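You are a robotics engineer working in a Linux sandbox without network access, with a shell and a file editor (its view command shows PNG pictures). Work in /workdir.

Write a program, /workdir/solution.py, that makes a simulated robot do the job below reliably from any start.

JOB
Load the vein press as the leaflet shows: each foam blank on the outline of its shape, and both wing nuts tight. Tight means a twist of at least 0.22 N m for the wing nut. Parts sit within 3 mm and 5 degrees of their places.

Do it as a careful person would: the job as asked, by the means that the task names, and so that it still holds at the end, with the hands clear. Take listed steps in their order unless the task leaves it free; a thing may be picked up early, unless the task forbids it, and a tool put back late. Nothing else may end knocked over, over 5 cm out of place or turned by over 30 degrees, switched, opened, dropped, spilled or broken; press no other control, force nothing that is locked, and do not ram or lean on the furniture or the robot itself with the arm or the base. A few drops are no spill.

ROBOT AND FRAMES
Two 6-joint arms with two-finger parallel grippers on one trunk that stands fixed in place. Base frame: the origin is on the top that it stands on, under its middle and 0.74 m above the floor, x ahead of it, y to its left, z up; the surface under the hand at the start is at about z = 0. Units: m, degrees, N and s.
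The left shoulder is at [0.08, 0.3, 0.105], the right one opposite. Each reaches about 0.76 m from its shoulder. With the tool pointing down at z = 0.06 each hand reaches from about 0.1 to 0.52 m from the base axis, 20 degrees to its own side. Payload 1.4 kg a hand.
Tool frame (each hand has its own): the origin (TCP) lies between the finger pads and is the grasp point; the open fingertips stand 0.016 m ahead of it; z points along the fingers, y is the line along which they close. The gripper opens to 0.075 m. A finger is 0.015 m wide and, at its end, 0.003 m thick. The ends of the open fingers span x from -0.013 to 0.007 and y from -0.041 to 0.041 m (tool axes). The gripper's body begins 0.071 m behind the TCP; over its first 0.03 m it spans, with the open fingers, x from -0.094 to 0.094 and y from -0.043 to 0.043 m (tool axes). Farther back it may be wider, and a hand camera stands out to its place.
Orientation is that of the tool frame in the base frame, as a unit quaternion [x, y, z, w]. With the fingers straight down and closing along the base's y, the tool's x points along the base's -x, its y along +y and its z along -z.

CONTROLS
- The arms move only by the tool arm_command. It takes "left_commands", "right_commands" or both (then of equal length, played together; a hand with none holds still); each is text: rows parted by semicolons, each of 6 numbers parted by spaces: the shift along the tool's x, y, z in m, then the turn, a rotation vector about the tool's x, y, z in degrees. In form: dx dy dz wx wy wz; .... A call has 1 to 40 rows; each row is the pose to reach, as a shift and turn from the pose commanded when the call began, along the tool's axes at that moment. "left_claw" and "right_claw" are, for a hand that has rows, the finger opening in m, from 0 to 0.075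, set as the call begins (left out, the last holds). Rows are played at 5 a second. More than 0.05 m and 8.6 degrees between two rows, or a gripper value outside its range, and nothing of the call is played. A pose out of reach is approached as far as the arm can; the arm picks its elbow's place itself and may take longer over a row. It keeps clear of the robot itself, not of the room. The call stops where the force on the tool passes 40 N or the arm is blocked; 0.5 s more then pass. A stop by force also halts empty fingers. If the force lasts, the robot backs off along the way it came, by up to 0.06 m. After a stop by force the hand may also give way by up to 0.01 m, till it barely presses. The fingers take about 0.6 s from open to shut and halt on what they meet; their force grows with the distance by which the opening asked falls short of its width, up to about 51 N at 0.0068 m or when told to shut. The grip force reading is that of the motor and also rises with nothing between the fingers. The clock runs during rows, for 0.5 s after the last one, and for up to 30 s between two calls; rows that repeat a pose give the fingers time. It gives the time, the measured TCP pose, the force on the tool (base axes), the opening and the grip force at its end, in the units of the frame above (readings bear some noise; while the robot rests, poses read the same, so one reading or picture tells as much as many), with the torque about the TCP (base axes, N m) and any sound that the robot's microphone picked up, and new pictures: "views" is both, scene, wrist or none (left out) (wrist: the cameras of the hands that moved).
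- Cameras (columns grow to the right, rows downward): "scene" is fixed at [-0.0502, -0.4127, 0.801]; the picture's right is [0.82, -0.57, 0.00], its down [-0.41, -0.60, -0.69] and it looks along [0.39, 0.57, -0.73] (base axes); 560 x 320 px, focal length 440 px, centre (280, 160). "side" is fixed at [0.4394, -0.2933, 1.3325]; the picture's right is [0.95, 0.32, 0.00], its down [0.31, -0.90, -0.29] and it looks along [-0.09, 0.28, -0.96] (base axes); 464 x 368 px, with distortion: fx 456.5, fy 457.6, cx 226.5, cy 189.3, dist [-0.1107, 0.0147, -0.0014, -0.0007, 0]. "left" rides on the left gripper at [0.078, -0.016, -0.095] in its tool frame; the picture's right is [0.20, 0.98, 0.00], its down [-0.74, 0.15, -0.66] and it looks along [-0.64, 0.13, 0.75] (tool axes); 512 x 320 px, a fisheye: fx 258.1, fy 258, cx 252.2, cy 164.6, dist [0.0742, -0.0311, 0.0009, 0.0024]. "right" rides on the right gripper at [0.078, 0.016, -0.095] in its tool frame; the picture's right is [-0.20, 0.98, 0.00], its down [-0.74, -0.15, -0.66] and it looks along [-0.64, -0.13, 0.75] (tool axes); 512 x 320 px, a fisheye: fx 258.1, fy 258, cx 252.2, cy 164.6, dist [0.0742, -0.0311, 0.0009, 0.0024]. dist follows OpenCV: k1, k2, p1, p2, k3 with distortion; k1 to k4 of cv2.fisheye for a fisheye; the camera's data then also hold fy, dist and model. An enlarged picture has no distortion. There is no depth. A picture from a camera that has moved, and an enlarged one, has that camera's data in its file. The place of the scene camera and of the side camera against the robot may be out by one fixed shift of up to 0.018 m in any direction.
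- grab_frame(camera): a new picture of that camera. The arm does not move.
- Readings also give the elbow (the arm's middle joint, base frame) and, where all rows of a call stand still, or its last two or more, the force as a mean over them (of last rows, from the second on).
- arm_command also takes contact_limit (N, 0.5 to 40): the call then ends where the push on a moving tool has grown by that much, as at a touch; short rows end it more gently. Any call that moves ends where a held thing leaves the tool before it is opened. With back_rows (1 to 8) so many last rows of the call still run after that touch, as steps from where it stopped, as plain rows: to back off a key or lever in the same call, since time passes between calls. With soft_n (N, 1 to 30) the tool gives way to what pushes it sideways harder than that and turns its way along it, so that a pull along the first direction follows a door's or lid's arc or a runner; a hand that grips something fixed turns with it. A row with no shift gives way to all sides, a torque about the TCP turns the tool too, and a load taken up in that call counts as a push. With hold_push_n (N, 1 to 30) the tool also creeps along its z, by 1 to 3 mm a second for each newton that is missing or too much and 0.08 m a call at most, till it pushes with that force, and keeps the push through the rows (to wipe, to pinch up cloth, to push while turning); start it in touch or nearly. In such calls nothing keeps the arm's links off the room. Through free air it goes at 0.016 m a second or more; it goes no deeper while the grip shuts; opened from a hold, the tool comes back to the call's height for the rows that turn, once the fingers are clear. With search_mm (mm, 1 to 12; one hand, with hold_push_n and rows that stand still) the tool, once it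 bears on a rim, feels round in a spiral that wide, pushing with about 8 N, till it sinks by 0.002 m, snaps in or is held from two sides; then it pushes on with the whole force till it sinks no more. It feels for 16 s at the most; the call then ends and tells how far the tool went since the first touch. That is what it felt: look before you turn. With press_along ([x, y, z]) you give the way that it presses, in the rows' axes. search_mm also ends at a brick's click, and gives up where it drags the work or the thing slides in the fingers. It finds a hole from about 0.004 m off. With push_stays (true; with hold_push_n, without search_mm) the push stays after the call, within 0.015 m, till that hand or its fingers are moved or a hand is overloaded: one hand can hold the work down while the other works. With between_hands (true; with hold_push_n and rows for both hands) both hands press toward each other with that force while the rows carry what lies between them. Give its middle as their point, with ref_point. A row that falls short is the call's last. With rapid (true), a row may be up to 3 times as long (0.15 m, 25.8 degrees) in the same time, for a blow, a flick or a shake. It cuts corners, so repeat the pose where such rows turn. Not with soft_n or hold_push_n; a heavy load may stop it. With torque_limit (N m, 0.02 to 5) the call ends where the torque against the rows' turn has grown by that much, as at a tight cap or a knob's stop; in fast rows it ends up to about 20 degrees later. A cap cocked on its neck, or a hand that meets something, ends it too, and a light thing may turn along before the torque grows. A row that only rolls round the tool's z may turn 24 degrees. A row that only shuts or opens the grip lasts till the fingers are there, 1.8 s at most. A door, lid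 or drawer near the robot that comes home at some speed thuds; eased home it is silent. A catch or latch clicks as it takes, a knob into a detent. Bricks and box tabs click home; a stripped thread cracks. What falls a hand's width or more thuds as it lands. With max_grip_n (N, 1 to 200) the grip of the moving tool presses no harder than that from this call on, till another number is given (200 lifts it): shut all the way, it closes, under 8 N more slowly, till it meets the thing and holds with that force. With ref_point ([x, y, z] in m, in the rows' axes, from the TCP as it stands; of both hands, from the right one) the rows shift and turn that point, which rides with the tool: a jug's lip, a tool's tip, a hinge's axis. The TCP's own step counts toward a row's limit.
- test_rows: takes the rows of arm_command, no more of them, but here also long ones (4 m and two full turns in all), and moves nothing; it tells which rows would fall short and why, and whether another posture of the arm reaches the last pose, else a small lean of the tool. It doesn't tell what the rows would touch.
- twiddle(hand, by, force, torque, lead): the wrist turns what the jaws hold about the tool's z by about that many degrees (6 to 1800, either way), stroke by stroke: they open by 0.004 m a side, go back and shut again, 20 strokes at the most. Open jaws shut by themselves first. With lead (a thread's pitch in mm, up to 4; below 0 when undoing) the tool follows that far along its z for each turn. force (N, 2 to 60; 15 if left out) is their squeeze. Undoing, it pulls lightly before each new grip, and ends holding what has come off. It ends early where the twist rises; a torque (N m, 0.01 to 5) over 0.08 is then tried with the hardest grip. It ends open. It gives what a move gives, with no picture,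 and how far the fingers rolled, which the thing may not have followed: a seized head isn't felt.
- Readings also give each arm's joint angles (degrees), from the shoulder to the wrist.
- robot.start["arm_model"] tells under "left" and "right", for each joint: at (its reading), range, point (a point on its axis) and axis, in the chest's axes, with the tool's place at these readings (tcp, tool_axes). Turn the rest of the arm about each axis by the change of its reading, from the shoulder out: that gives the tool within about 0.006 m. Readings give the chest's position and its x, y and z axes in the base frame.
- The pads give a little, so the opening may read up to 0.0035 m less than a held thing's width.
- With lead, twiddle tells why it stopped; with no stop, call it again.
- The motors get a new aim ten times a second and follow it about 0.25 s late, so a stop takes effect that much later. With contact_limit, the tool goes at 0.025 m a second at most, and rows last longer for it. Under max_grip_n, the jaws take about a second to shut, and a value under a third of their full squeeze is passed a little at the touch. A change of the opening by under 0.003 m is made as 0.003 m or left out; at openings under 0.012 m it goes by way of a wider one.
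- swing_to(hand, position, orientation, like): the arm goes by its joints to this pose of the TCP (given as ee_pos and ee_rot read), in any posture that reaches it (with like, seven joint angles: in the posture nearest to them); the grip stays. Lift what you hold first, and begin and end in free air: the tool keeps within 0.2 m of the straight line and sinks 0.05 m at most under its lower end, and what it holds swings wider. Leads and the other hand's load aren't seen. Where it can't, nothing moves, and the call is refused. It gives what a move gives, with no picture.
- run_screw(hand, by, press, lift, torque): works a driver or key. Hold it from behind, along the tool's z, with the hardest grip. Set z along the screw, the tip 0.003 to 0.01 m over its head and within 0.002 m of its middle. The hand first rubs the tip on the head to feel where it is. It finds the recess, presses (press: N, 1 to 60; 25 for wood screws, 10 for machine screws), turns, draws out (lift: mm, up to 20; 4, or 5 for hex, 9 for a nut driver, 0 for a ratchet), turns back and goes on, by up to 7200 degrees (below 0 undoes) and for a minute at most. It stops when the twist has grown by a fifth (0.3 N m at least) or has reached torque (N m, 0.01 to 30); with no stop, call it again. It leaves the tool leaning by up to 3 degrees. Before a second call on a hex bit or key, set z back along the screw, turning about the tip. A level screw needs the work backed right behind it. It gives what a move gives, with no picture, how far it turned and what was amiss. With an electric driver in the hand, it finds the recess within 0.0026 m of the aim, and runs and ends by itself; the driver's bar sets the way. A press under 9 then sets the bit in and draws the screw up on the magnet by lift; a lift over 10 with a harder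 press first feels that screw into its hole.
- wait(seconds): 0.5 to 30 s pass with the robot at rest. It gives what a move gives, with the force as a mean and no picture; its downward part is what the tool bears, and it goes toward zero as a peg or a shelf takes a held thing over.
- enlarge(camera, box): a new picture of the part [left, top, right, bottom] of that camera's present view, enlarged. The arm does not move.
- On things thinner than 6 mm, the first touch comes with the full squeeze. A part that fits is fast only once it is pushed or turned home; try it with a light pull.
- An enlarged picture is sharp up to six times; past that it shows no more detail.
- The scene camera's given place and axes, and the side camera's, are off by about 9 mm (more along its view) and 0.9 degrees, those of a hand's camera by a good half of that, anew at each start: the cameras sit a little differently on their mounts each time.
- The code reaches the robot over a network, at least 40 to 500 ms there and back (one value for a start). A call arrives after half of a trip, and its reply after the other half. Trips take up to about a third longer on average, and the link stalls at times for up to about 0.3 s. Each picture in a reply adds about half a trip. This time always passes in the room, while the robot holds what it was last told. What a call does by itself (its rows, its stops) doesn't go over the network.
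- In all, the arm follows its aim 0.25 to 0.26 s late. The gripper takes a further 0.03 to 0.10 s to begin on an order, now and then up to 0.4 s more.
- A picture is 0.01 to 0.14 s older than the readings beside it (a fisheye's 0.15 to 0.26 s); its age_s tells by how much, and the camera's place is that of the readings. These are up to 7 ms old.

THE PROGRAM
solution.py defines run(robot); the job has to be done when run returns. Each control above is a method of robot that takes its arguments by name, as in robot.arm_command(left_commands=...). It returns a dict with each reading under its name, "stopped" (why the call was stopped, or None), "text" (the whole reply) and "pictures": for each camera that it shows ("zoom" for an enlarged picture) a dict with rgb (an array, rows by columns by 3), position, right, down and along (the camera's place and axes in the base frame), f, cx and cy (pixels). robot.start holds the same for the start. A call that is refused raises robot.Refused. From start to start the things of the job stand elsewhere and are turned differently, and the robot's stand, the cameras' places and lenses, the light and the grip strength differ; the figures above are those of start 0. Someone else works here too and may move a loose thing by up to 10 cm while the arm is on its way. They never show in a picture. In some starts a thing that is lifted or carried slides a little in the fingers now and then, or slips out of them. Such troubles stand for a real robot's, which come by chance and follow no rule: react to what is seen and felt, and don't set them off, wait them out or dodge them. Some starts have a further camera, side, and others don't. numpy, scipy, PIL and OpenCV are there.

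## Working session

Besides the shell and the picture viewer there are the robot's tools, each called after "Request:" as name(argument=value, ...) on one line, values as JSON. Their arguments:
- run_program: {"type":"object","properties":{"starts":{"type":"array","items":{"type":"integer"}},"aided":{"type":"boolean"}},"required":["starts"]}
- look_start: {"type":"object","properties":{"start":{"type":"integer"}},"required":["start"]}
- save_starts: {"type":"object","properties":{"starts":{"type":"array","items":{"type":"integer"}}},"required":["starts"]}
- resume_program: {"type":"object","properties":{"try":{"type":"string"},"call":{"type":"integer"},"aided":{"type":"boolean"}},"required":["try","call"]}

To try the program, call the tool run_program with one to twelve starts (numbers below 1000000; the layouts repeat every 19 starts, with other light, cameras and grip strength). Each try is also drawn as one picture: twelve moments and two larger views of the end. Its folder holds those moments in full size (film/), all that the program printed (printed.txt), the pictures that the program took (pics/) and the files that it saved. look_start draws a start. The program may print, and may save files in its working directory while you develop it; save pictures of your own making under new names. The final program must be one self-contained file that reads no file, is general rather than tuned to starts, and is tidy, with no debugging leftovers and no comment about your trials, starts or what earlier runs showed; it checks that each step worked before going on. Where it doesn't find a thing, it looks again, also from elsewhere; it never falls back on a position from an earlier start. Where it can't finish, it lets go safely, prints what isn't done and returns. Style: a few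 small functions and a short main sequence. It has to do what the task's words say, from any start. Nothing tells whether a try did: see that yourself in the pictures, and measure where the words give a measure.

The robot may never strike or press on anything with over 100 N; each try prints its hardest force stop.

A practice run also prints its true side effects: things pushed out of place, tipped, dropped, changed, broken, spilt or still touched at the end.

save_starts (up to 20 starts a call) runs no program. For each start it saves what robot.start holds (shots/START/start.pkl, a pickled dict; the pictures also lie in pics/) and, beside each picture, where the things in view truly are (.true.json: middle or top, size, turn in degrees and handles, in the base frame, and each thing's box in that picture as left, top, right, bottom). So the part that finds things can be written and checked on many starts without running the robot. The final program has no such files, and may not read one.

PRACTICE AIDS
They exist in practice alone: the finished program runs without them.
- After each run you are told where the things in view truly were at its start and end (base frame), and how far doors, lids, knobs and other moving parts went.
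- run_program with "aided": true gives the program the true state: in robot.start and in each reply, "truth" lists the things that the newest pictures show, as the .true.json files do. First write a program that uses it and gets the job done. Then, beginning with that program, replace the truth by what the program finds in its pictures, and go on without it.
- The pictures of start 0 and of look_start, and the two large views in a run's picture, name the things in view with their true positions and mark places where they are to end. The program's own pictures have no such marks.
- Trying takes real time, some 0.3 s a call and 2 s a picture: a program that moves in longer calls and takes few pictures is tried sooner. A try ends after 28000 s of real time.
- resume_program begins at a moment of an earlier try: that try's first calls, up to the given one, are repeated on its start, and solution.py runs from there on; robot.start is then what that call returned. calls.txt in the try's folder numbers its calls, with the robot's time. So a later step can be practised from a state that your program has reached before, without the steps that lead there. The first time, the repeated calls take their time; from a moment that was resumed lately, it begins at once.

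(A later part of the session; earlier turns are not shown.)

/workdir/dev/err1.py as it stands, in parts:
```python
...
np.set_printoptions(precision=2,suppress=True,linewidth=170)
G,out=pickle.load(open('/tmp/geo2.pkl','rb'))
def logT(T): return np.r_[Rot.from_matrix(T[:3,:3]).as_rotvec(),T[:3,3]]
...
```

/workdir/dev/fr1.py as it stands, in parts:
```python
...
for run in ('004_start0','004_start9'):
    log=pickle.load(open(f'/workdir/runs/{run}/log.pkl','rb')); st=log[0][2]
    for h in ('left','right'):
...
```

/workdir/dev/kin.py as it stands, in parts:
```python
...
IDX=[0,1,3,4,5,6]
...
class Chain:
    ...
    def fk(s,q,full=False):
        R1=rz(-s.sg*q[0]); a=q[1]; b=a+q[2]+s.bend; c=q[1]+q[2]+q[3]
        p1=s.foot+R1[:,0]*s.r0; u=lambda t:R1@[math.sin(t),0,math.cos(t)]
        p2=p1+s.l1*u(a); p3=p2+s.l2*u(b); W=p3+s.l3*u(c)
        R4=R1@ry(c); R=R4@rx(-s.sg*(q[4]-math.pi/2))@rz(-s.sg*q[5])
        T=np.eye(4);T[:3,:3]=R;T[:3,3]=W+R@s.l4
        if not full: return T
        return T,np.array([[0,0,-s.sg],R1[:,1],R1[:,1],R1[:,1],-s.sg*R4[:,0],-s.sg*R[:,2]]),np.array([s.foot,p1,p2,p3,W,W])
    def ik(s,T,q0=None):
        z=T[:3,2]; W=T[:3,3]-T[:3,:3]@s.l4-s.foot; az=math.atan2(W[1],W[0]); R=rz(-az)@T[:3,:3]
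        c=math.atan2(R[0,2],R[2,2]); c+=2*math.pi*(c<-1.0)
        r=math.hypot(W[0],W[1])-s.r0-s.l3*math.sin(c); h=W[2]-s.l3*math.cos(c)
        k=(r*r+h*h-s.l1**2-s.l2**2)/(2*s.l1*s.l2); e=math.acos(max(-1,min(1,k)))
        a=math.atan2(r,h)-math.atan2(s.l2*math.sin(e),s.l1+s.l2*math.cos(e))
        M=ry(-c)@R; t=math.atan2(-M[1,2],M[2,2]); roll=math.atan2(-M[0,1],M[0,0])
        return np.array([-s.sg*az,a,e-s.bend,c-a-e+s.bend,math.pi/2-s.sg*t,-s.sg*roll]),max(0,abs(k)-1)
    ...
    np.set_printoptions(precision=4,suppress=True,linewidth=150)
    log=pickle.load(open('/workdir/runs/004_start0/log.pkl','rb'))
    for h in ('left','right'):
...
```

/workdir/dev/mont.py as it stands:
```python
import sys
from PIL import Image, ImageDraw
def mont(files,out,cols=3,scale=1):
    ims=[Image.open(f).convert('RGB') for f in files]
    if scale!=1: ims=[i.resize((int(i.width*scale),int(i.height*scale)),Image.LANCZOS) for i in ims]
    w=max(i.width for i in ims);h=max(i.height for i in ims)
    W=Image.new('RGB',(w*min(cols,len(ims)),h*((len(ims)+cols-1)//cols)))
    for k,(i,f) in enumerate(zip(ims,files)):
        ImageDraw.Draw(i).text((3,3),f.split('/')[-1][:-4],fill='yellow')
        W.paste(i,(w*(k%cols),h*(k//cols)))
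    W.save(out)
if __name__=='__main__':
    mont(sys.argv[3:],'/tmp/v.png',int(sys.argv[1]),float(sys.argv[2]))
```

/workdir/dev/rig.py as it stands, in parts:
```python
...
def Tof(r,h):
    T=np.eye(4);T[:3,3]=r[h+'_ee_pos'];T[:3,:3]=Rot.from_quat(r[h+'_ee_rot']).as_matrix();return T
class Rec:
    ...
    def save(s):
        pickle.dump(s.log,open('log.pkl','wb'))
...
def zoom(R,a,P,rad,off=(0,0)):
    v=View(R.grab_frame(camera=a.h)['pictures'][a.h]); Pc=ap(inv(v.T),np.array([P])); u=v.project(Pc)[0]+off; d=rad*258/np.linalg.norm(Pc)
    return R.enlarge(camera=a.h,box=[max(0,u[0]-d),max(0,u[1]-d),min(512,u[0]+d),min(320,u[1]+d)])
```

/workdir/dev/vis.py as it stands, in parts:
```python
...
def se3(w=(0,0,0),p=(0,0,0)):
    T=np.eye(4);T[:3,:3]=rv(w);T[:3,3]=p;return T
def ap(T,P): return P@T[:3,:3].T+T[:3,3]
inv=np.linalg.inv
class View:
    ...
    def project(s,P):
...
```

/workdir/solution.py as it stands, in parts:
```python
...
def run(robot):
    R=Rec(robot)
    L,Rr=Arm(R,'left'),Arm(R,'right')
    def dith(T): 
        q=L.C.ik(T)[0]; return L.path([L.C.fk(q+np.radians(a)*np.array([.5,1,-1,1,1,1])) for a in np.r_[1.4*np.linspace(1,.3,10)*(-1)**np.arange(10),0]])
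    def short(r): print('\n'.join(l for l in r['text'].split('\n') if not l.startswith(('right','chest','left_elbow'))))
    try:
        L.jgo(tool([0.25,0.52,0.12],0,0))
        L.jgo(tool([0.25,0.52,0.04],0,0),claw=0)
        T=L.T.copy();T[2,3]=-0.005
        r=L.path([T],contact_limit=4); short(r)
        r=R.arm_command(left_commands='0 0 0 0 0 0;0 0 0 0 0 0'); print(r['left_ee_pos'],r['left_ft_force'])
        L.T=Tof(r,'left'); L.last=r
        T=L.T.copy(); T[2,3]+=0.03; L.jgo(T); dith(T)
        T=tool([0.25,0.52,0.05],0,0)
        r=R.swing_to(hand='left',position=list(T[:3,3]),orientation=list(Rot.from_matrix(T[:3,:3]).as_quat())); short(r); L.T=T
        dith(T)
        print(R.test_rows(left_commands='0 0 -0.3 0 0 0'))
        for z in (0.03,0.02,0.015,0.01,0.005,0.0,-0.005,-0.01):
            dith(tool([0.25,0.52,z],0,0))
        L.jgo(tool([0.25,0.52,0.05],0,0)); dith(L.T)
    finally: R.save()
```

```bash
cd /workdir/dev; cat > cal0.py <<'E'
import pickle
from vis import *; from kin import Chain,IDX
from rig import Tof
from scipy.optimize import least_squares
np.set_printoptions(precision=2,suppress=True,linewidth=170)
G,out=pickle.load(open('/tmp/geo2.pkl','rb'))
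st=pickle.load(open('/workdir/shots/0/start.pkl','rb'))
CAL={};CH={};X0={}
for h in ('left','right'):
    C=CH[h]=Chain(st,h); data=[]
    for o in out:
        if o[0]=='004_start0' and o[1]==h and o[7]>.75:
            T=np.eye(4);T[:3,3]=o[3];T[:3,:3]=Rot.from_quat(o[4]).as_matrix(); data.append((C.ik(T)[0],inv(T)@o[5],o[6]))
    X=np.eye(4); X[:3,3]=np.mean([d[1][:3,3] for d in data],0); X[:3,:3]=Rot.from_matrix([d[1][:3,:3] for d in data]).mean().as_matrix(); X0[h]=X
    def resid(x):
        R=[]
        for q,_,Tc in data:
            Z=se3(p=(0,0,.2));P=C.fk(q+x[:6])@X@se3(x[6:9],x[9:12])@Z;E=Tc@Z
            R.append(np.r_[np.degrees(Rot.from_matrix(E[:3,:3]@P[:3,:3].T).as_rotvec())*3,(E[:3,3]-P[:3,3])*1e3])
        return np.r_[np.ravel(R),x[:6]*10,x[6:9]*100,x[9:12]*100]
    CAL[h]=least_squares(resid,np.zeros(12),loss='soft_l1').x
def toolT(r,h): return CH[h].fk(CH[h].ik(Tof(r,h))[0]+CAL[h][:6])
def camT(r,h): return toolT(r,h)@X0[h]@se3(CAL[h][6:9],CAL[h][9:12])
def zooms(run):
    log=pickle.load(open(f'/workdir/runs/{run}/log.pkl','rb')); last=log[0][2]; o=[]
    for n,kw,r in log:
        if 'left_ee_pos' in r: last=r
        if n=='enlarge': o.append((kw['camera'],last,View(r['pictures']['zoom'])))
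    return o
def ortho(v,Tc,Tp,ext,res,grid=0.01,gamma=1):
    xs=np.arange(ext[0],ext[1],res); ys=np.arange(ext[3],ext[2],-res); X,Y=np.meshgrid(xs,ys)
    P=ap(inv(Tc)@Tp,np.c_[X.ravel(),Y.ravel(),0*X.ravel()]); uv=v.project(P).reshape(X.shape+(2,))
    im=cv2.remap(v.rgb,uv[...,0].astype(np.float32),uv[...,1].astype(np.float32),cv2.INTER_LINEAR)
    im=(255*(im/255)**gamma).astype(np.uint8); o=im.copy()
    for g in np.arange(-.5,.8,grid):
        i=int(round((g-ext[0])/res)); j=int(round((ext[3]-g)/res))
        cv2.line(o,(i,0),(i,len(ys)),(0,255,255),1); cv2.line(o,(0,j),(len(xs),j),(0,255,255),1)
    im=cv2.addWeighted(im,.7,o,.3,0)
    for g in np.arange(-.5,.8,grid*2):
        i=int(round((g-ext[0])/res)); j=int(round((ext[3]-g)/res))
        cv2.putText(im,'%d'%round(g*1e3),(i-8,24),0,.35,(255,0,255));cv2.putText(im,'%d'%round(g*1e3),(2,j+3),0,.35,(255,0,255))
    return im
def frame(x,y,p):
    T=np.eye(4);T[:3,0]=x;T[:3,1]=y;T[:3,2]=np.cross(x,y);T[:3,3]=p;return T
if __name__=='__main__':
    from PIL import Image
    print(X0,CAL)
    Z=zooms('006_start0')
    for k,(i,F) in enumerate(((0,frame([1,0,0],[0,0,-1],[0,-.04,0])),(2,frame([1,0,0],[0,0,-1],[0,-.012,0])),(4,frame([0,1,0],[0,0,-1],[-.06,0,0])),(6,frame([0,1,0],[0,0,-1],[.006,0,0])))):
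        h,r,v=Z[i]; Tt=toolT(r,'left'); print(ap(inv(Tt),camT(r,h)[:3,3]))
        Image.fromarray(ortho(v,camT(r,h),Tt@F,(-.12,.11,-.03,.17),.0003,gamma=.55)).save(f'/tmp/d{k}.png')
E
python3 cal0.py; python3 mont.py 2 1 /tmp/d0.png /tmp/d1.png /tmp/d2.png /tmp/d3.png
```

```text
{'left': array([[ 0.2 , -0.74, -0.64,  0.08],
       [ 0.98,  0.15,  0.13, -0.02],
       [-0.  , -0.66,  0.75, -0.09],
       [ 0.  ,  0.  ,  0.  ,  1.  ]]), 'right': array([[-0.2 , -0.74, -0.64,  0.08],
       [ 0.98, -0.15, -0.13,  0.02],
       [-0.  , -0.66,  0.75, -0.09],
       [ 0.  ,  0.  ,  0.  ,  1.  ]])} {'left': array([ 0.  ,  0.  ,  0.  ,  0.01,  0.02, -0.02, -0.01,  0.  ,  0.  , -0.  ,  0.  ,  0.  ]), 'right': array([ 0.03,  0.  ,  0.  , -0.01,  0.06,  0.01,  0.  ,  0.  ,  0.  ,  0.  , -0.  ,  0.  ])}
[ 0.04 -0.28 -0.12]
[-0.   -0.28 -0.12]
[-0.28 -0.   -0.12]
[ 0.28 -0.01 -0.12]
```

View /tmp/v.png

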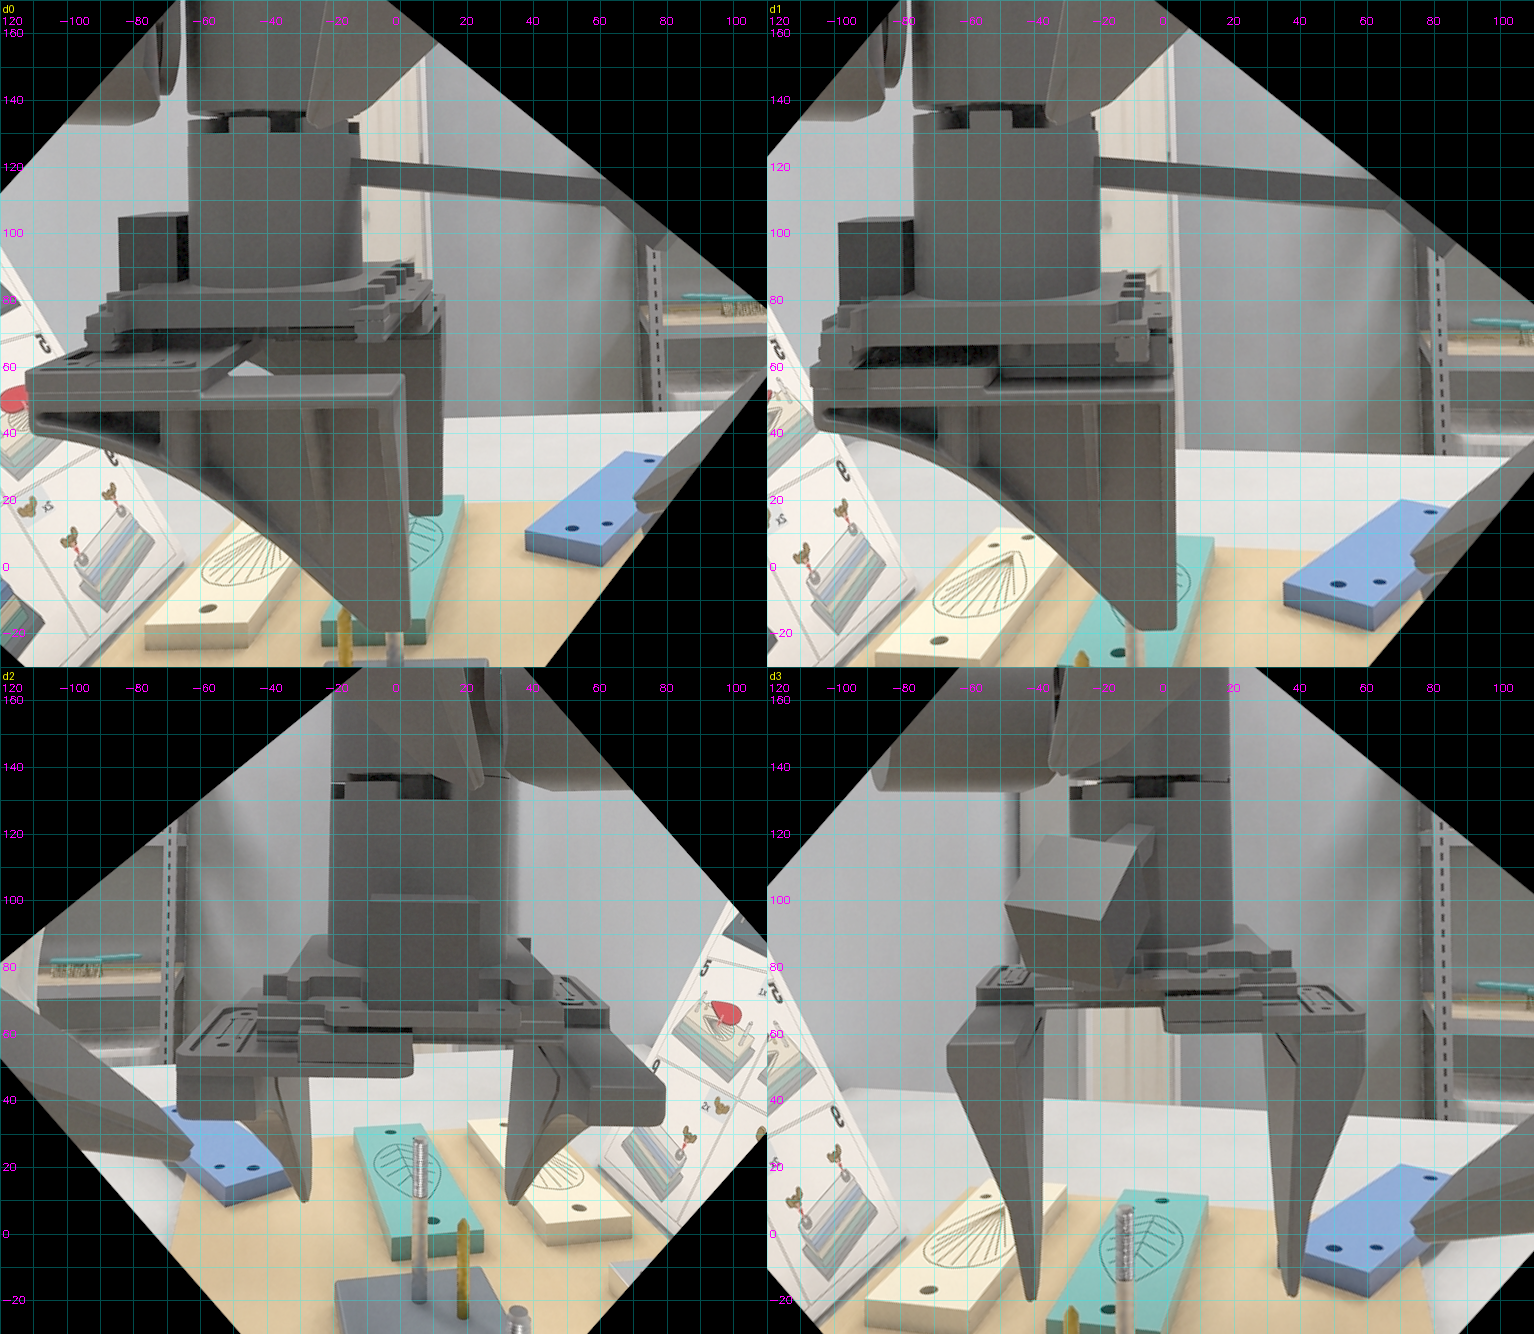

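```bash
cd /workdir && ls && ls dev runs && cat dev/kin.py
```

```text
dev
pics
runs
shots
solution.py
start0
dev:
__pycache__
cal0.py
err1.py
fr1.py
geo1.py
geo2.py
kin.py
mont.py
rig.py
vis.py

runs:
002_start0
003_start0
004_start0
004_start9
005_start0
006_start0
007_start0
008_start9
009_start0
import pickle, numpy as np, math, cv2
from scipy.spatial.transform import Rotation as Rot
IDX=[0,1,3,4,5,6]
def rv(w): return cv2.Rodrigues(np.asarray(w,float))[0]
def rx(a): c,s=math.cos(a),math.sin(a); return np.array([[1,0,0],[0,c,-s],[0,s,c]])
def ry(a): c,s=math.cos(a),math.sin(a); return np.array([[c,0,s],[0,1,0],[-s,0,c]])
def rz(a): c,s=math.cos(a),math.sin(a); return np.array([[c,-s,0],[s,c,0],[0,0,1]])
class Chain:
    def __init__(s,start,h):
        m=start['arm_model'][h]; s.sg=1 if h=='left' else -1
        s.at=np.radians(m['at'])[IDX]; s.rng=np.radians(m['range'])[IDX]
        pt=np.array(m['point'])[IDX]+[0,0,round(start['chest position'][2],3)]; ax=np.array(m['axis'])[IDX]
        s.foot=np.r_[pt[0,:2],pt[1,2]]; s.r0=np.linalg.norm(pt[1]-s.foot)
        s.l1=np.linalg.norm(pt[2]-pt[1]); d=pt[3]-pt[2]; s.l2=np.linalg.norm(d)
        s.bend=math.acos(d[2]/s.l2)-s.at[1]-s.at[2]
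        W=pt[4]+ax[4]*(ax[4]@(pt[5]-pt[4])); s.l3=np.linalg.norm(W-pt[3]); s.l4=np.array(m['tool_axes'])@(np.array(m['tcp'])+[0,0,round(start['chest position'][2],3)]-W)
    def fk(s,q,full=False):
        R1=rz(-s.sg*q[0]); a=q[1]; b=a+q[2]+s.bend; c=q[1]+q[2]+q[3]
        p1=s.foot+R1[:,0]*s.r0; u=lambda t:R1@[math.sin(t),0,math.cos(t)]
        p2=p1+s.l1*u(a); p3=p2+s.l2*u(b); W=p3+s.l3*u(c)
        R4=R1@ry(c); R=R4@rx(-s.sg*(q[4]-math.pi/2))@rz(-s.sg*q[5])
        T=np.eye(4);T[:3,:3]=R;T[:3,3]=W+R@s.l4
        if not full: return T
        return T,np.array([[0,0,-s.sg],R1[:,1],R1[:,1],R1[:,1],-s.sg*R4[:,0],-s.sg*R[:,2]]),np.array([s.foot,p1,p2,p3,W,W])
    def ik(s,T,q0=None):
        z=T[:3,2]; W=T[:3,3]-T[:3,:3]@s.l4-s.foot; az=math.atan2(W[1],W[0]); R=rz(-az)@T[:3,:3]
        c=math.atan2(R[0,2],R[2,2]); c+=2*math.pi*(c<-1.0)
        r=math.hypot(W[0],W[1])-s.r0-s.l3*math.sin(c); h=W[2]-s.l3*math.cos(c)
        k=(r*r+h*h-s.l1**2-s.l2**2)/(2*s.l1*s.l2); e=math.acos(max(-1,min(1,k)))
        a=math.atan2(r,h)-math.atan2(s.l2*math.sin(e),s.l1+s.l2*math.cos(e))
        M=ry(-c)@R; t=math.atan2(-M[1,2],M[2,2]); roll=math.atan2(-M[0,1],M[0,0])
        return np.array([-s.sg*az,a,e-s.bend,c-a-e+s.bend,math.pi/2-s.sg*t,-s.sg*roll]),max(0,abs(k)-1)
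def tool(p,yaw=0,pitch=0,roll=0):
    T=np.eye(4);T[:3,3]=p
    T[:3,:3]=rz(math.radians(yaw))@np.diag([-1,1,-1])@ry(math.radians(pitch))@rx(math.radians(roll));return T
if __name__=='__main__':
    np.set_printoptions(precision=4,suppress=True,linewidth=150)
    log=pickle.load(open('/workdir/runs/004_start0/log.pkl','rb'))
    for h in ('left','right'):
        C=Chain(log[0][2],h); print(C.foot,C.r0,C.l1,C.l2,C.l3,C.l4,np.degrees(C.bend)); E=[]
        for n,kw,r in log:
            if h+'_ee_pos' in r:
                T=np.eye(4);T[:3,3]=r[h+'_ee_pos'];T[:3,:3]=Rot.from_quat(r[h+'_ee_rot']).as_matrix()
                q=C.ik(T)[0]; assert np.abs(C.fk(q)-T).max()<1e-9
                E.append(np.degrees(q)-np.array(r[h+'_joint angles'])[IDX])
        print(np.mean(E,0),np.std(E,0))
    C=Chain(log[0][2],'right')
    from rig import lookat
    for eye,up in (([0.3,-0.26,0.24],[0,0,1]),([0.3,-0.26,0.24],[-1,0,0]),([0.3,-0.2,0.3],[-1,0,0]),([0.35,-0.2,0.3],[-1,0,1]),([0.2,-0.2,0.22],[0,0,1]),([0.17,-0.17,0.25],[-1,1,0]),([0.2,-0.2,0.22],[-1,1,0])):
        T=lookat('right',np.array(eye),[0.3,0.03,0.19],up); print(T[:3,3],np.degrees(C.ik(T)[0]),C.ik(T)[1])
```

```bash
cd /workdir && cat dev/rig.py dev/vis.py dev/cal0.py dev/mont.py; cat solution.py
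```

```text
import sys, time, pickle, numpy as np
from scipy.spatial.transform import Rotation as Rot
from kin import *
np.set_printoptions(precision=2,suppress=True,linewidth=170)
def Tof(r,h):
    T=np.eye(4);T[:3,3]=r[h+'_ee_pos'];T[:3,:3]=Rot.from_quat(r[h+'_ee_rot']).as_matrix();return T
class Rec:
    """records every call"""
    def __init__(s,robot):
        s.r=robot;s.start=robot.start;s.Refused=robot.Refused;s.log=[('start',{},robot.start)]
    def __getattr__(s,n):
        def f(**kw):
            o=getattr(s.r,n)(**kw); s.log.append((n,kw,o)); return o
        return f
    def save(s):
        pickle.dump(s.log,open('log.pkl','wb'))
class Arm:
    def __init__(s,robot,h,C=None):
        s.robot,s.h=robot,h
        s.T=Tof(robot.start,h); s.C=C or Chain(robot.start,h); s.last=robot.start
    def go(s,T,step=0.035,hold=2,astep=8,quiet=False,**kw):
        D=np.linalg.inv(s.T)@T
        d=D[:3,3]; w=Rot.from_matrix(D[:3,:3]).as_rotvec(degrees=True)
        n=int(max(1,np.ceil(np.linalg.norm(d)/step),np.ceil(np.linalg.norm(w)/astep)))
        rows=[np.r_[d,w]*min(1,(i+1)/n) for i in range(n+hold)]
        txt=';'.join(' '.join('%.5f'%v for v in r) for r in rows)
        if 'claw' in kw: kw[s.h+'_claw']=kw.pop('claw')
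        r=s.robot.arm_command(**{s.h+'_commands':txt},**kw)
        s.T=T; s.last=r
        M=Tof(r,s.h)
        if not quiet: print(s.h,'t',r['t'],'err',(M[:3,3]-T[:3,3])*1e3,Rot.from_matrix(M[:3,:3]@T[:3,:3].T).as_rotvec(degrees=True),r['stopped'],r[s.h+'_joint angles'],r[s.h+'_ft_force'],r[s.h+'_grip_width'],[k+v for k,v in r.items() if 'reach' in k])
        return r
    def ok(s,T,m=4):
        q,e=s.C.ik(T); return e<1e-4 and (q>s.C.rng[:,0]+np.radians(m)).all() and (q<s.C.rng[:,1]-np.radians(m)).all()
    def qcmd(s): 
        return s.C.ik(s.T,np.radians(s.last[s.h+'_joint angles'])[IDX])[0]
    def qread(s):
        return s.C.ik(Tof(s.last,s.h),np.radians(s.last[s.h+'_joint angles'])[IDX])[0]
    def path(s,Ts,quiet=False,**kw):
        rows=[]
        for T in Ts:
            D=np.linalg.inv(s.T)@T; rows.append(np.r_[D[:3,3],Rot.from_matrix(D[:3,:3]).as_rotvec(degrees=True)])
        txt=';'.join(' '.join('%.6f'%v for v in r) for r in rows)
        if 'claw' in kw: kw[s.h+'_claw']=kw.pop('claw')
        r=s.robot.arm_command(**{s.h+'_commands':txt},**kw)
        s.T=Ts[-1]; s.last=r; M=Tof(r,s.h); T=s.T
        if not quiet: print(s.h,'t',r['t'],'err',(M[:3,3]-T[:3,3])*1e3,Rot.from_matrix(M[:3,:3]@T[:3,:3].T).as_rotvec(degrees=True),r['stopped'],r[s.h+'_joint angles'],r[s.h+'_ft_force'],r[s.h+'_grip_width'],[k+v for k,v in r.items() if 'reach' in k])
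        return r
    def jgo(s,T,hold=2,**kw):
        q0=s.qcmd(); q1,e=s.C.ik(T)
        assert s.ok(T,1),(np.degrees(q1),e)
        n=int(np.ceil(np.abs(q1-q0).sum()/np.radians(8)))+1
        Ts=[s.C.fk(q0+(q1-q0)*min(1,(i+1)/n)) for i in range(n+hold)]
        while len(Ts)>40: s.path(Ts[:30],quiet=True); Ts=Ts[30:]
        return s.path(Ts,**kw)
def lookat(h,eye,target,up):
    """tool pose whose camera stands at eye and sees target a bit above the picture's middle"""
    sg=1 if h=='left' else -1
    a=np.array([-.42,.10*sg,.9]);a/=np.linalg.norm(a)
    d=np.array(target,float)-eye; d/=np.linalg.norm(d)
    R=Rot.align_vectors([d,up],[a,[1,0,0]],weights=[np.inf,1])[0].as_matrix()
    T=np.eye(4);T[:3,:3]=R;T[:3,3]=eye-R@[.078,-.016*sg,-.095];return T
def bestlook(a,eye,target):
    best=None
    for k in range(300):
        up=np.random.default_rng(k).normal(size=3); T=lookat(a.h,np.array(eye,float),target,up); q,e=a.C.ik(T)
        m=min((q-a.C.rng[:,0]).min(),(a.C.rng[:,1]-q).min())
        if e==0 and (best is None or m>best[0]): best=(m,T,q)
    print('look',np.degrees(best[0]),best[1][:3,3],np.degrees(best[2])); return best[1]
from vis import View,ap,inv
def zoom(R,a,P,rad,off=(0,0)):
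    v=View(R.grab_frame(camera=a.h)['pictures'][a.h]); Pc=ap(inv(v.T),np.array([P])); u=v.project(Pc)[0]+off; d=rad*258/np.linalg.norm(Pc)
    return R.enlarge(camera=a.h,box=[max(0,u[0]-d),max(0,u[1]-d),min(512,u[0]+d),min(320,u[1]+d)])
import numpy as np, cv2
from scipy.spatial.transform import Rotation as Rot
def rv(w): return cv2.Rodrigues(np.asarray(w,float))[0]
def se3(w=(0,0,0),p=(0,0,0)):
    T=np.eye(4);T[:3,:3]=rv(w);T[:3,3]=p;return T
def ap(T,P): return P@T[:3,:3].T+T[:3,3]
inv=np.linalg.inv
class View:
    def __init__(s,pic):
        s.pic=pic; s.rgb=np.ascontiguousarray(pic['rgb']); s.h,s.w=s.rgb.shape[:2]
        s.img=s.rgb.astype(np.float32)
        s.T=np.eye(4); s.T[:3,:3]=Rot.from_matrix(np.array([pic['right'],pic['down'],pic['along']]).T).as_matrix(); s.T[:3,3]=pic['position']
        s.f=np.array([pic['f'],pic.get('fy',pic['f'])]); s.c=np.array([pic['cx'],pic['cy']])-0.5
        s.model=pic.get('model'); s.k=pic.get('dist')
    def project(s,P):
        z=np.maximum(P[:,2:],1e-4)
        if s.model=='fisheye':
            r=np.hypot(P[:,:1],P[:,1:2])+1e-12; t=np.arctan2(r,P[:,2:]); k=s.k; u=np.minimum(t*t,2)
            x=P[:,:2]/r*t*(1+u*(k[0]+u*(k[1]+u*(k[2]+u*k[3]))))
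        else:
            x=P[:,:2]/z
            if s.model:
                k=s.k; a,b=x[:,:1],x[:,1:]; u=np.minimum(a*a+b*b,2)
                x=x*(1+u*(k[0]+u*(k[1]+u*k[4])))+np.c_[2*k[2]*a*b+k[3]*(u+2*a*a),k[2]*(u+2*b*b)+2*k[3]*a*b]
        return x*s.f+s.c
    def rays(s,uv):
        uv=np.asarray(uv,float).reshape(-1,1,2); K=np.array([[s.f[0],0,s.c[0]],[0,s.f[1],s.c[1]],[0,0,1]])
        if s.model=='fisheye': x=cv2.fisheye.undistortPoints(uv,K,np.array(s.k,float))
        else: x=cv2.undistortPoints(uv,K,np.array(s.k,float) if s.model else None)
        d=np.c_[x[:,0],np.ones(len(x))]; return d/np.linalg.norm(d,axis=1)[:,None]
    def at(s,uv,img=None):
        uv=uv.astype(np.float32)
        return cv2.remap(s.img if img is None else img,uv[...,0],uv[...,1],cv2.INTER_LINEAR,borderMode=cv2.BORDER_REPLICATE)
def ring(r,x=0,y=0,n=28):
    a=np.arange(n)*2*np.pi/n; return np.c_[x+r*np.cos(a),y+r*np.sin(a)]
def rect(l,w): return np.array([[l,w],[-l,w],[-l,-w],[l,-w]])/2
class Prism:
    def __init__(s,poly,z0,z1,T=np.eye(4),hole=False,foot=True,step=0.003):
        s.poly,s.z0,s.z1,s.T,s.hole,s.foot,s.step=np.asarray(poly,float),z0,z1,T,hole,foot,step
        s.d=np.roll(s.poly,-1,0)-s.poly; s.len=np.linalg.norm(s.d,axis=1); s.n=np.c_[s.d[:,1],-s.d[:,0]]/s.len[:,None]
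        N=np.r_[np.c_[s.n,np.zeros(len(s.n))],[[0,0,1],[0,0,-1]]]; o=np.r_[(s.n*s.poly).sum(1),z1,-z0]
        s.N=N@T[:3,:3].T; s.o=o+s.N@T[:3,3]
    def edges(s,eye):
        """points, tangents, kind (1 outline, 0 crease, 2 hole, 3 foot)"""
        e=ap(inv(s.T),eye); front=((e[:2]-s.poly)*s.n).sum(1)>0
        k=np.maximum(1,np.round(s.len/s.step)).astype(int); i=np.repeat(np.arange(len(k)),k)
        t=(np.arange(len(i))-np.repeat(np.cumsum(k)-k,k)+.5)/k[i]
        xy=s.poly[i]+s.d[i]*t[:,None]; tan=np.c_[s.d[i]/s.len[i,None],0*t]
        P,D,K=[np.zeros((0,3))],[np.zeros((0,3))],[np.zeros(0,int)]
        for z,seen,sg in ((s.z1,e[2]>s.z1,1),(s.z0,e[2]<s.z0,-1)):
            if s.hole: m=np.full(len(i),seen); kind=np.full(len(i),2)
            else:
                m=front[i]|seen; kind=(front[i]!=seen).astype(int)
                if sg<0 and not seen:
                    kind[:]=3; m&=s.foot
            P.append(np.c_[xy,0*t+z][m]);D.append((tan*sg*(1 if seen else -1))[m]);K.append(kind[m])
        if not s.hole:
            n=max(1,round((s.z1-s.z0)/s.step)); zs=s.z0+(np.arange(n)+.5)/n*(s.z1-s.z0)
            for j in np.flatnonzero(front!=np.roll(front,1)):
                P.append(np.c_[np.tile(s.poly[j],(n,1)),zs]);D.append(np.tile([0,0,-1. if front[j] else 1.],(n,1)));K.append(np.ones(n,int))
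        return ap(s.T,np.concatenate(P)),np.concatenate(D)@s.T[:3,:3].T,np.concatenate(K)
    def hides(s,eye,P,m=0.0003):
        if s.hole: return np.zeros(len(P),bool)
        a=s.o-m-s.N@eye; b=(P-eye)@s.N.T
        with np.errstate(divide='ignore',invalid='ignore'): t=a/b
        lo=np.where(b<0,t,0).max(1); hi=np.where(b>0,t,1).min(1)
        return (np.maximum(lo,0)<np.minimum(hi,1))
def samples(things,Tc,others=()):
    """things: list of (shape,T). returns list of (P,D,K) in object frames, visible from the camera Tc"""
    out=[]
    for shape,T in things:
        eye=ap(inv(T),Tc[:3,3]); E=[p.edges(eye) for p in shape]
        P,D,K=[np.concatenate(x) for x in zip(*E)]
        Pw=ap(T,P); ok=np.ones(len(P),bool)
        for sh2,T2 in list(things)+list(others):
            Ti=inv(T2); e2=ap(Ti,Tc[:3,3]); P2=ap(Ti,Pw)
            for p in sh2: ok&=~p.hides(e2,P2)
        out.append((P[ok],D[ok],K[ok]))
    return out
def normals(v,Pc,Dc):
    uv=v.project(Pc); t=v.project(Pc+Dc*1e-4)-uv; t/=np.linalg.norm(t,axis=1)[:,None]+1e-12
    return uv,np.c_[-t[:,1],t[:,0]],t
def profile(v,uv,n,t,R):
    o=np.arange(-R-1,R+1.01,0.5)
    g=uv[:,None]+n[:,None]*o[None,:,None]
    c=(v.at(g)+v.at(g+t[:,None])+v.at(g-t[:,None]))/3
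    d=c[:,4:]-c[:,:-4]
    return o[2:-2],np.sqrt((d**2).sum(2))
def match(v,uv,n,t,R,thr=12):
    o,g=profile(v,uv,n,t,R)
    pk=np.zeros_like(g,bool); pk[:,1:-1]=(g[:,1:-1]>=g[:,:-2])&(g[:,1:-1]>g[:,2:])
    sc=np.where(pk,np.minimum(g,60+0.2*(g-60))*np.exp(-0.5*(o/(0.6*R))**2),0); j=sc.argmax(1).clip(1,len(o)-2); i=np.arange(len(j))
    a,b,c=g[i,j-1],g[i,j],g[i,j+1]
    return o[j]+0.25*(a-c)/np.minimum(a-2*b+c,-1e-6),np.where((sc[i,j]>0)&(b>thr),b,0)
def draw(v,things,Tc,scale=2,others=()):
    im=cv2.resize(v.rgb,None,fx=scale,fy=scale,interpolation=cv2.INTER_CUBIC)
    for (sh,T),(P,D,K) in zip(things,samples(things,Tc,others)):
        Pc=ap(inv(Tc)@T,P)
        for (x,y),k,z in zip((v.project(Pc)+.5)*scale-.5,K,Pc[:,2]):
            if z>0.01 and abs(x)<1e4 and abs(y)<1e4: cv2.circle(im,(int(x*8),int(y*8)),6,[(0,255,255),(255,0,255),(255,255,0),(255,80,80)][k],-1,cv2.LINE_AA,3)
    return im
import pickle
from vis import *; from kin import Chain,IDX
from rig import Tof
from scipy.optimize import least_squares
np.set_printoptions(precision=2,suppress=True,linewidth=170)
G,out=pickle.load(open('/tmp/geo2.pkl','rb'))
st=pickle.load(open('/workdir/shots/0/start.pkl','rb'))
CAL={};CH={};X0={}
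for h in ('left','right'):
    C=CH[h]=Chain(st,h); data=[]
    for o in out:
        if o[0]=='004_start0' and o[1]==h and o[7]>.75:
            T=np.eye(4);T[:3,3]=o[3];T[:3,:3]=Rot.from_quat(o[4]).as_matrix(); data.append((C.ik(T)[0],inv(T)@o[5],o[6]))
    X=np.eye(4); X[:3,3]=np.mean([d[1][:3,3] for d in data],0); X[:3,:3]=Rot.from_matrix([d[1][:3,:3] for d in data]).mean().as_matrix(); X0[h]=X
    def resid(x):
        R=[]
        for q,_,Tc in data:
            Z=se3(p=(0,0,.2));P=C.fk(q+x[:6])@X@se3(x[6:9],x[9:12])@Z;E=Tc@Z
            R.append(np.r_[np.degrees(Rot.from_matrix(E[:3,:3]@P[:3,:3].T).as_rotvec())*3,(E[:3,3]-P[:3,3])*1e3])
        return np.r_[np.ravel(R),x[:6]*10,x[6:9]*100,x[9:12]*100]
    CAL[h]=least_squares(resid,np.zeros(12),loss='soft_l1').x
def toolT(r,h): return CH[h].fk(CH[h].ik(Tof(r,h))[0]+CAL[h][:6])
def camT(r,h): return toolT(r,h)@X0[h]@se3(CAL[h][6:9],CAL[h][9:12])
def zooms(run):
    log=pickle.load(open(f'/workdir/runs/{run}/log.pkl','rb')); last=log[0][2]; o=[]
    for n,kw,r in log:
        if 'left_ee_pos' in r: last=r
        if n=='enlarge': o.append((kw['camera'],last,View(r['pictures']['zoom'])))
    return o
def ortho(v,Tc,Tp,ext,res,grid=0.01,gamma=1):
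    xs=np.arange(ext[0],ext[1],res); ys=np.arange(ext[3],ext[2],-res); X,Y=np.meshgrid(xs,ys)
    P=ap(inv(Tc)@Tp,np.c_[X.ravel(),Y.ravel(),0*X.ravel()]); uv=v.project(P).reshape(X.shape+(2,))
    im=cv2.remap(v.rgb,uv[...,0].astype(np.float32),uv[...,1].astype(np.float32),cv2.INTER_LINEAR)
    im=(255*(im/255)**gamma).astype(np.uint8); o=im.copy()
    for g in np.arange(-.5,.8,grid):
        i=int(round((g-ext[0])/res)); j=int(round((ext[3]-g)/res))
        cv2.line(o,(i,0),(i,len(ys)),(0,255,255),1); cv2.line(o,(0,j),(len(xs),j),(0,255,255),1)
    im=cv2.addWeighted(im,.7,o,.3,0)
    for g in np.arange(-.5,.8,grid*2):
        i=int(round((g-ext[0])/res)); j=int(round((ext[3]-g)/res))
        cv2.putText(im,'%d'%round(g*1e3),(i-8,24),0,.35,(255,0,255));cv2.putText(im,'%d'%round(g*1e3),(2,j+3),0,.35,(255,0,255))
    return im
def frame(x,y,p):
    T=np.eye(4);T[:3,0]=x;T[:3,1]=y;T[:3,2]=np.cross(x,y);T[:3,3]=p;return T
if __name__=='__main__':
    from PIL import Image
    print(X0,CAL)
    Z=zooms('006_start0')
    for k,(i,F) in enumerate(((0,frame([1,0,0],[0,0,-1],[0,-.04,0])),(2,frame([1,0,0],[0,0,-1],[0,-.012,0])),(4,frame([0,1,0],[0,0,-1],[-.06,0,0])),(6,frame([0,1,0],[0,0,-1],[.006,0,0])))):
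        h,r,v=Z[i]; Tt=toolT(r,'left'); print(ap(inv(Tt),camT(r,h)[:3,3]))
        Image.fromarray(ortho(v,camT(r,h),Tt@F,(-.12,.11,-.03,.17),.0003,gamma=.55)).save(f'/tmp/d{k}.png')
import sys
from PIL import Image, ImageDraw
def mont(files,out,cols=3,scale=1):
    ims=[Image.open(f).convert('RGB') for f in files]
    if scale!=1: ims=[i.resize((int(i.width*scale),int(i.height*scale)),Image.LANCZOS) for i in ims]
    w=max(i.width for i in ims);h=max(i.height for i in ims)
    W=Image.new('RGB',(w*min(cols,len(ims)),h*((len(ims)+cols-1)//cols)))
    for k,(i,f) in enumerate(zip(ims,files)):
        ImageDraw.Draw(i).text((3,3),f.split('/')[-1][:-4],fill='yellow')
        W.paste(i,(w*(k%cols),h*(k//cols)))
    W.save(out)
if __name__=='__main__':
    mont(sys.argv[3:],'/tmp/v.png',int(sys.argv[1]),float(sys.argv[2]))
import sys; sys.path.insert(0,'/workdir/dev')
from rig import *
def run(robot):
    R=Rec(robot)
    L,Rr=Arm(R,'left'),Arm(R,'right')
    def dith(T): 
        q=L.C.ik(T)[0]; return L.path([L.C.fk(q+np.radians(a)*np.array([.5,1,-1,1,1,1])) for a in np.r_[1.4*np.linspace(1,.3,10)*(-1)**np.arange(10),0]])
    def short(r): print('\n'.join(l for l in r['text'].split('\n') if not l.startswith(('right','chest','left_elbow'))))
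    try:
        L.jgo(tool([0.25,0.52,0.12],0,0))
        L.jgo(tool([0.25,0.52,0.04],0,0),claw=0)
        T=L.T.copy();T[2,3]=-0.005
        r=L.path([T],contact_limit=4); short(r)
        r=R.arm_command(left_commands='0 0 0 0 0 0;0 0 0 0 0 0'); print(r['left_ee_pos'],r['left_ft_force'])
        L.T=Tof(r,'left'); L.last=r
        T=L.T.copy(); T[2,3]+=0.03; L.jgo(T); dith(T)
        T=tool([0.25,0.52,0.05],0,0)
        r=R.swing_to(hand='left',position=list(T[:3,3]),orientation=list(Rot.from_matrix(T[:3,:3]).as_quat())); short(r); L.T=T
        dith(T)
        print(R.test_rows(left_commands='0 0 -0.3 0 0 0'))
        for z in (0.03,0.02,0.015,0.01,0.005,0.0,-0.005,-0.01):
            dith(tool([0.25,0.52,z],0,0))
        L.jgo(tool([0.25,0.52,0.05],0,0)); dith(L.T)
    finally: R.save()
```

```bash
cd /workdir && ls runs/006_start0/pics | head -60; ls shots/0 shots/0/pics; python3 dev/mont.py 2 1.5 start0/pics/000_scene.png start0/pics/000_side.png start0/pics/000_left.png start0/pics/000_right.png
```

```text
000_left.json
000_left.png
000_right.json
000_right.png
000_scene.json
000_scene.png
000_side.json
000_side.png
007_right.json
007_right.png
008_zoom.json
008_zoom.png
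009_right.json
009_right.png
010_zoom.json
010_zoom.png
012_right.json
012_right.png
013_zoom.json
013_zoom.png
014_right.json
014_right.png
015_zoom.json
015_zoom.png
018_right.json
018_right.png
019_zoom.json
019_zoom.png
020_right.json
020_right.png
021_zoom.json
021_zoom.png
024_right.json
024_right.png
025_zoom.json
025_zoom.png
026_right.json
026_right.png
027_zoom.json
027_zoom.png
031_left.json
031_left.png
032_zoom.json
032_zoom.png
035_left.json
035_left.png
036_zoom.json
036_zoom.png
041_right.json
041_right.png
042_zoom.json
042_zoom.png
043_right.json
043_right.png
044_zoom.json
044_zoom.png
047_right.json
047_right.png
048_zoom.json
048_zoom.png
shots/0:
pics
start.pkl

shots/0/pics:
000_left.json
000_left.png
000_left.true.json
000_right.json
000_right.png
000_right.true.json
000_scene.json
000_scene.png
000_scene.true.json
000_side.json
000_side.png
000_side.true.json
```

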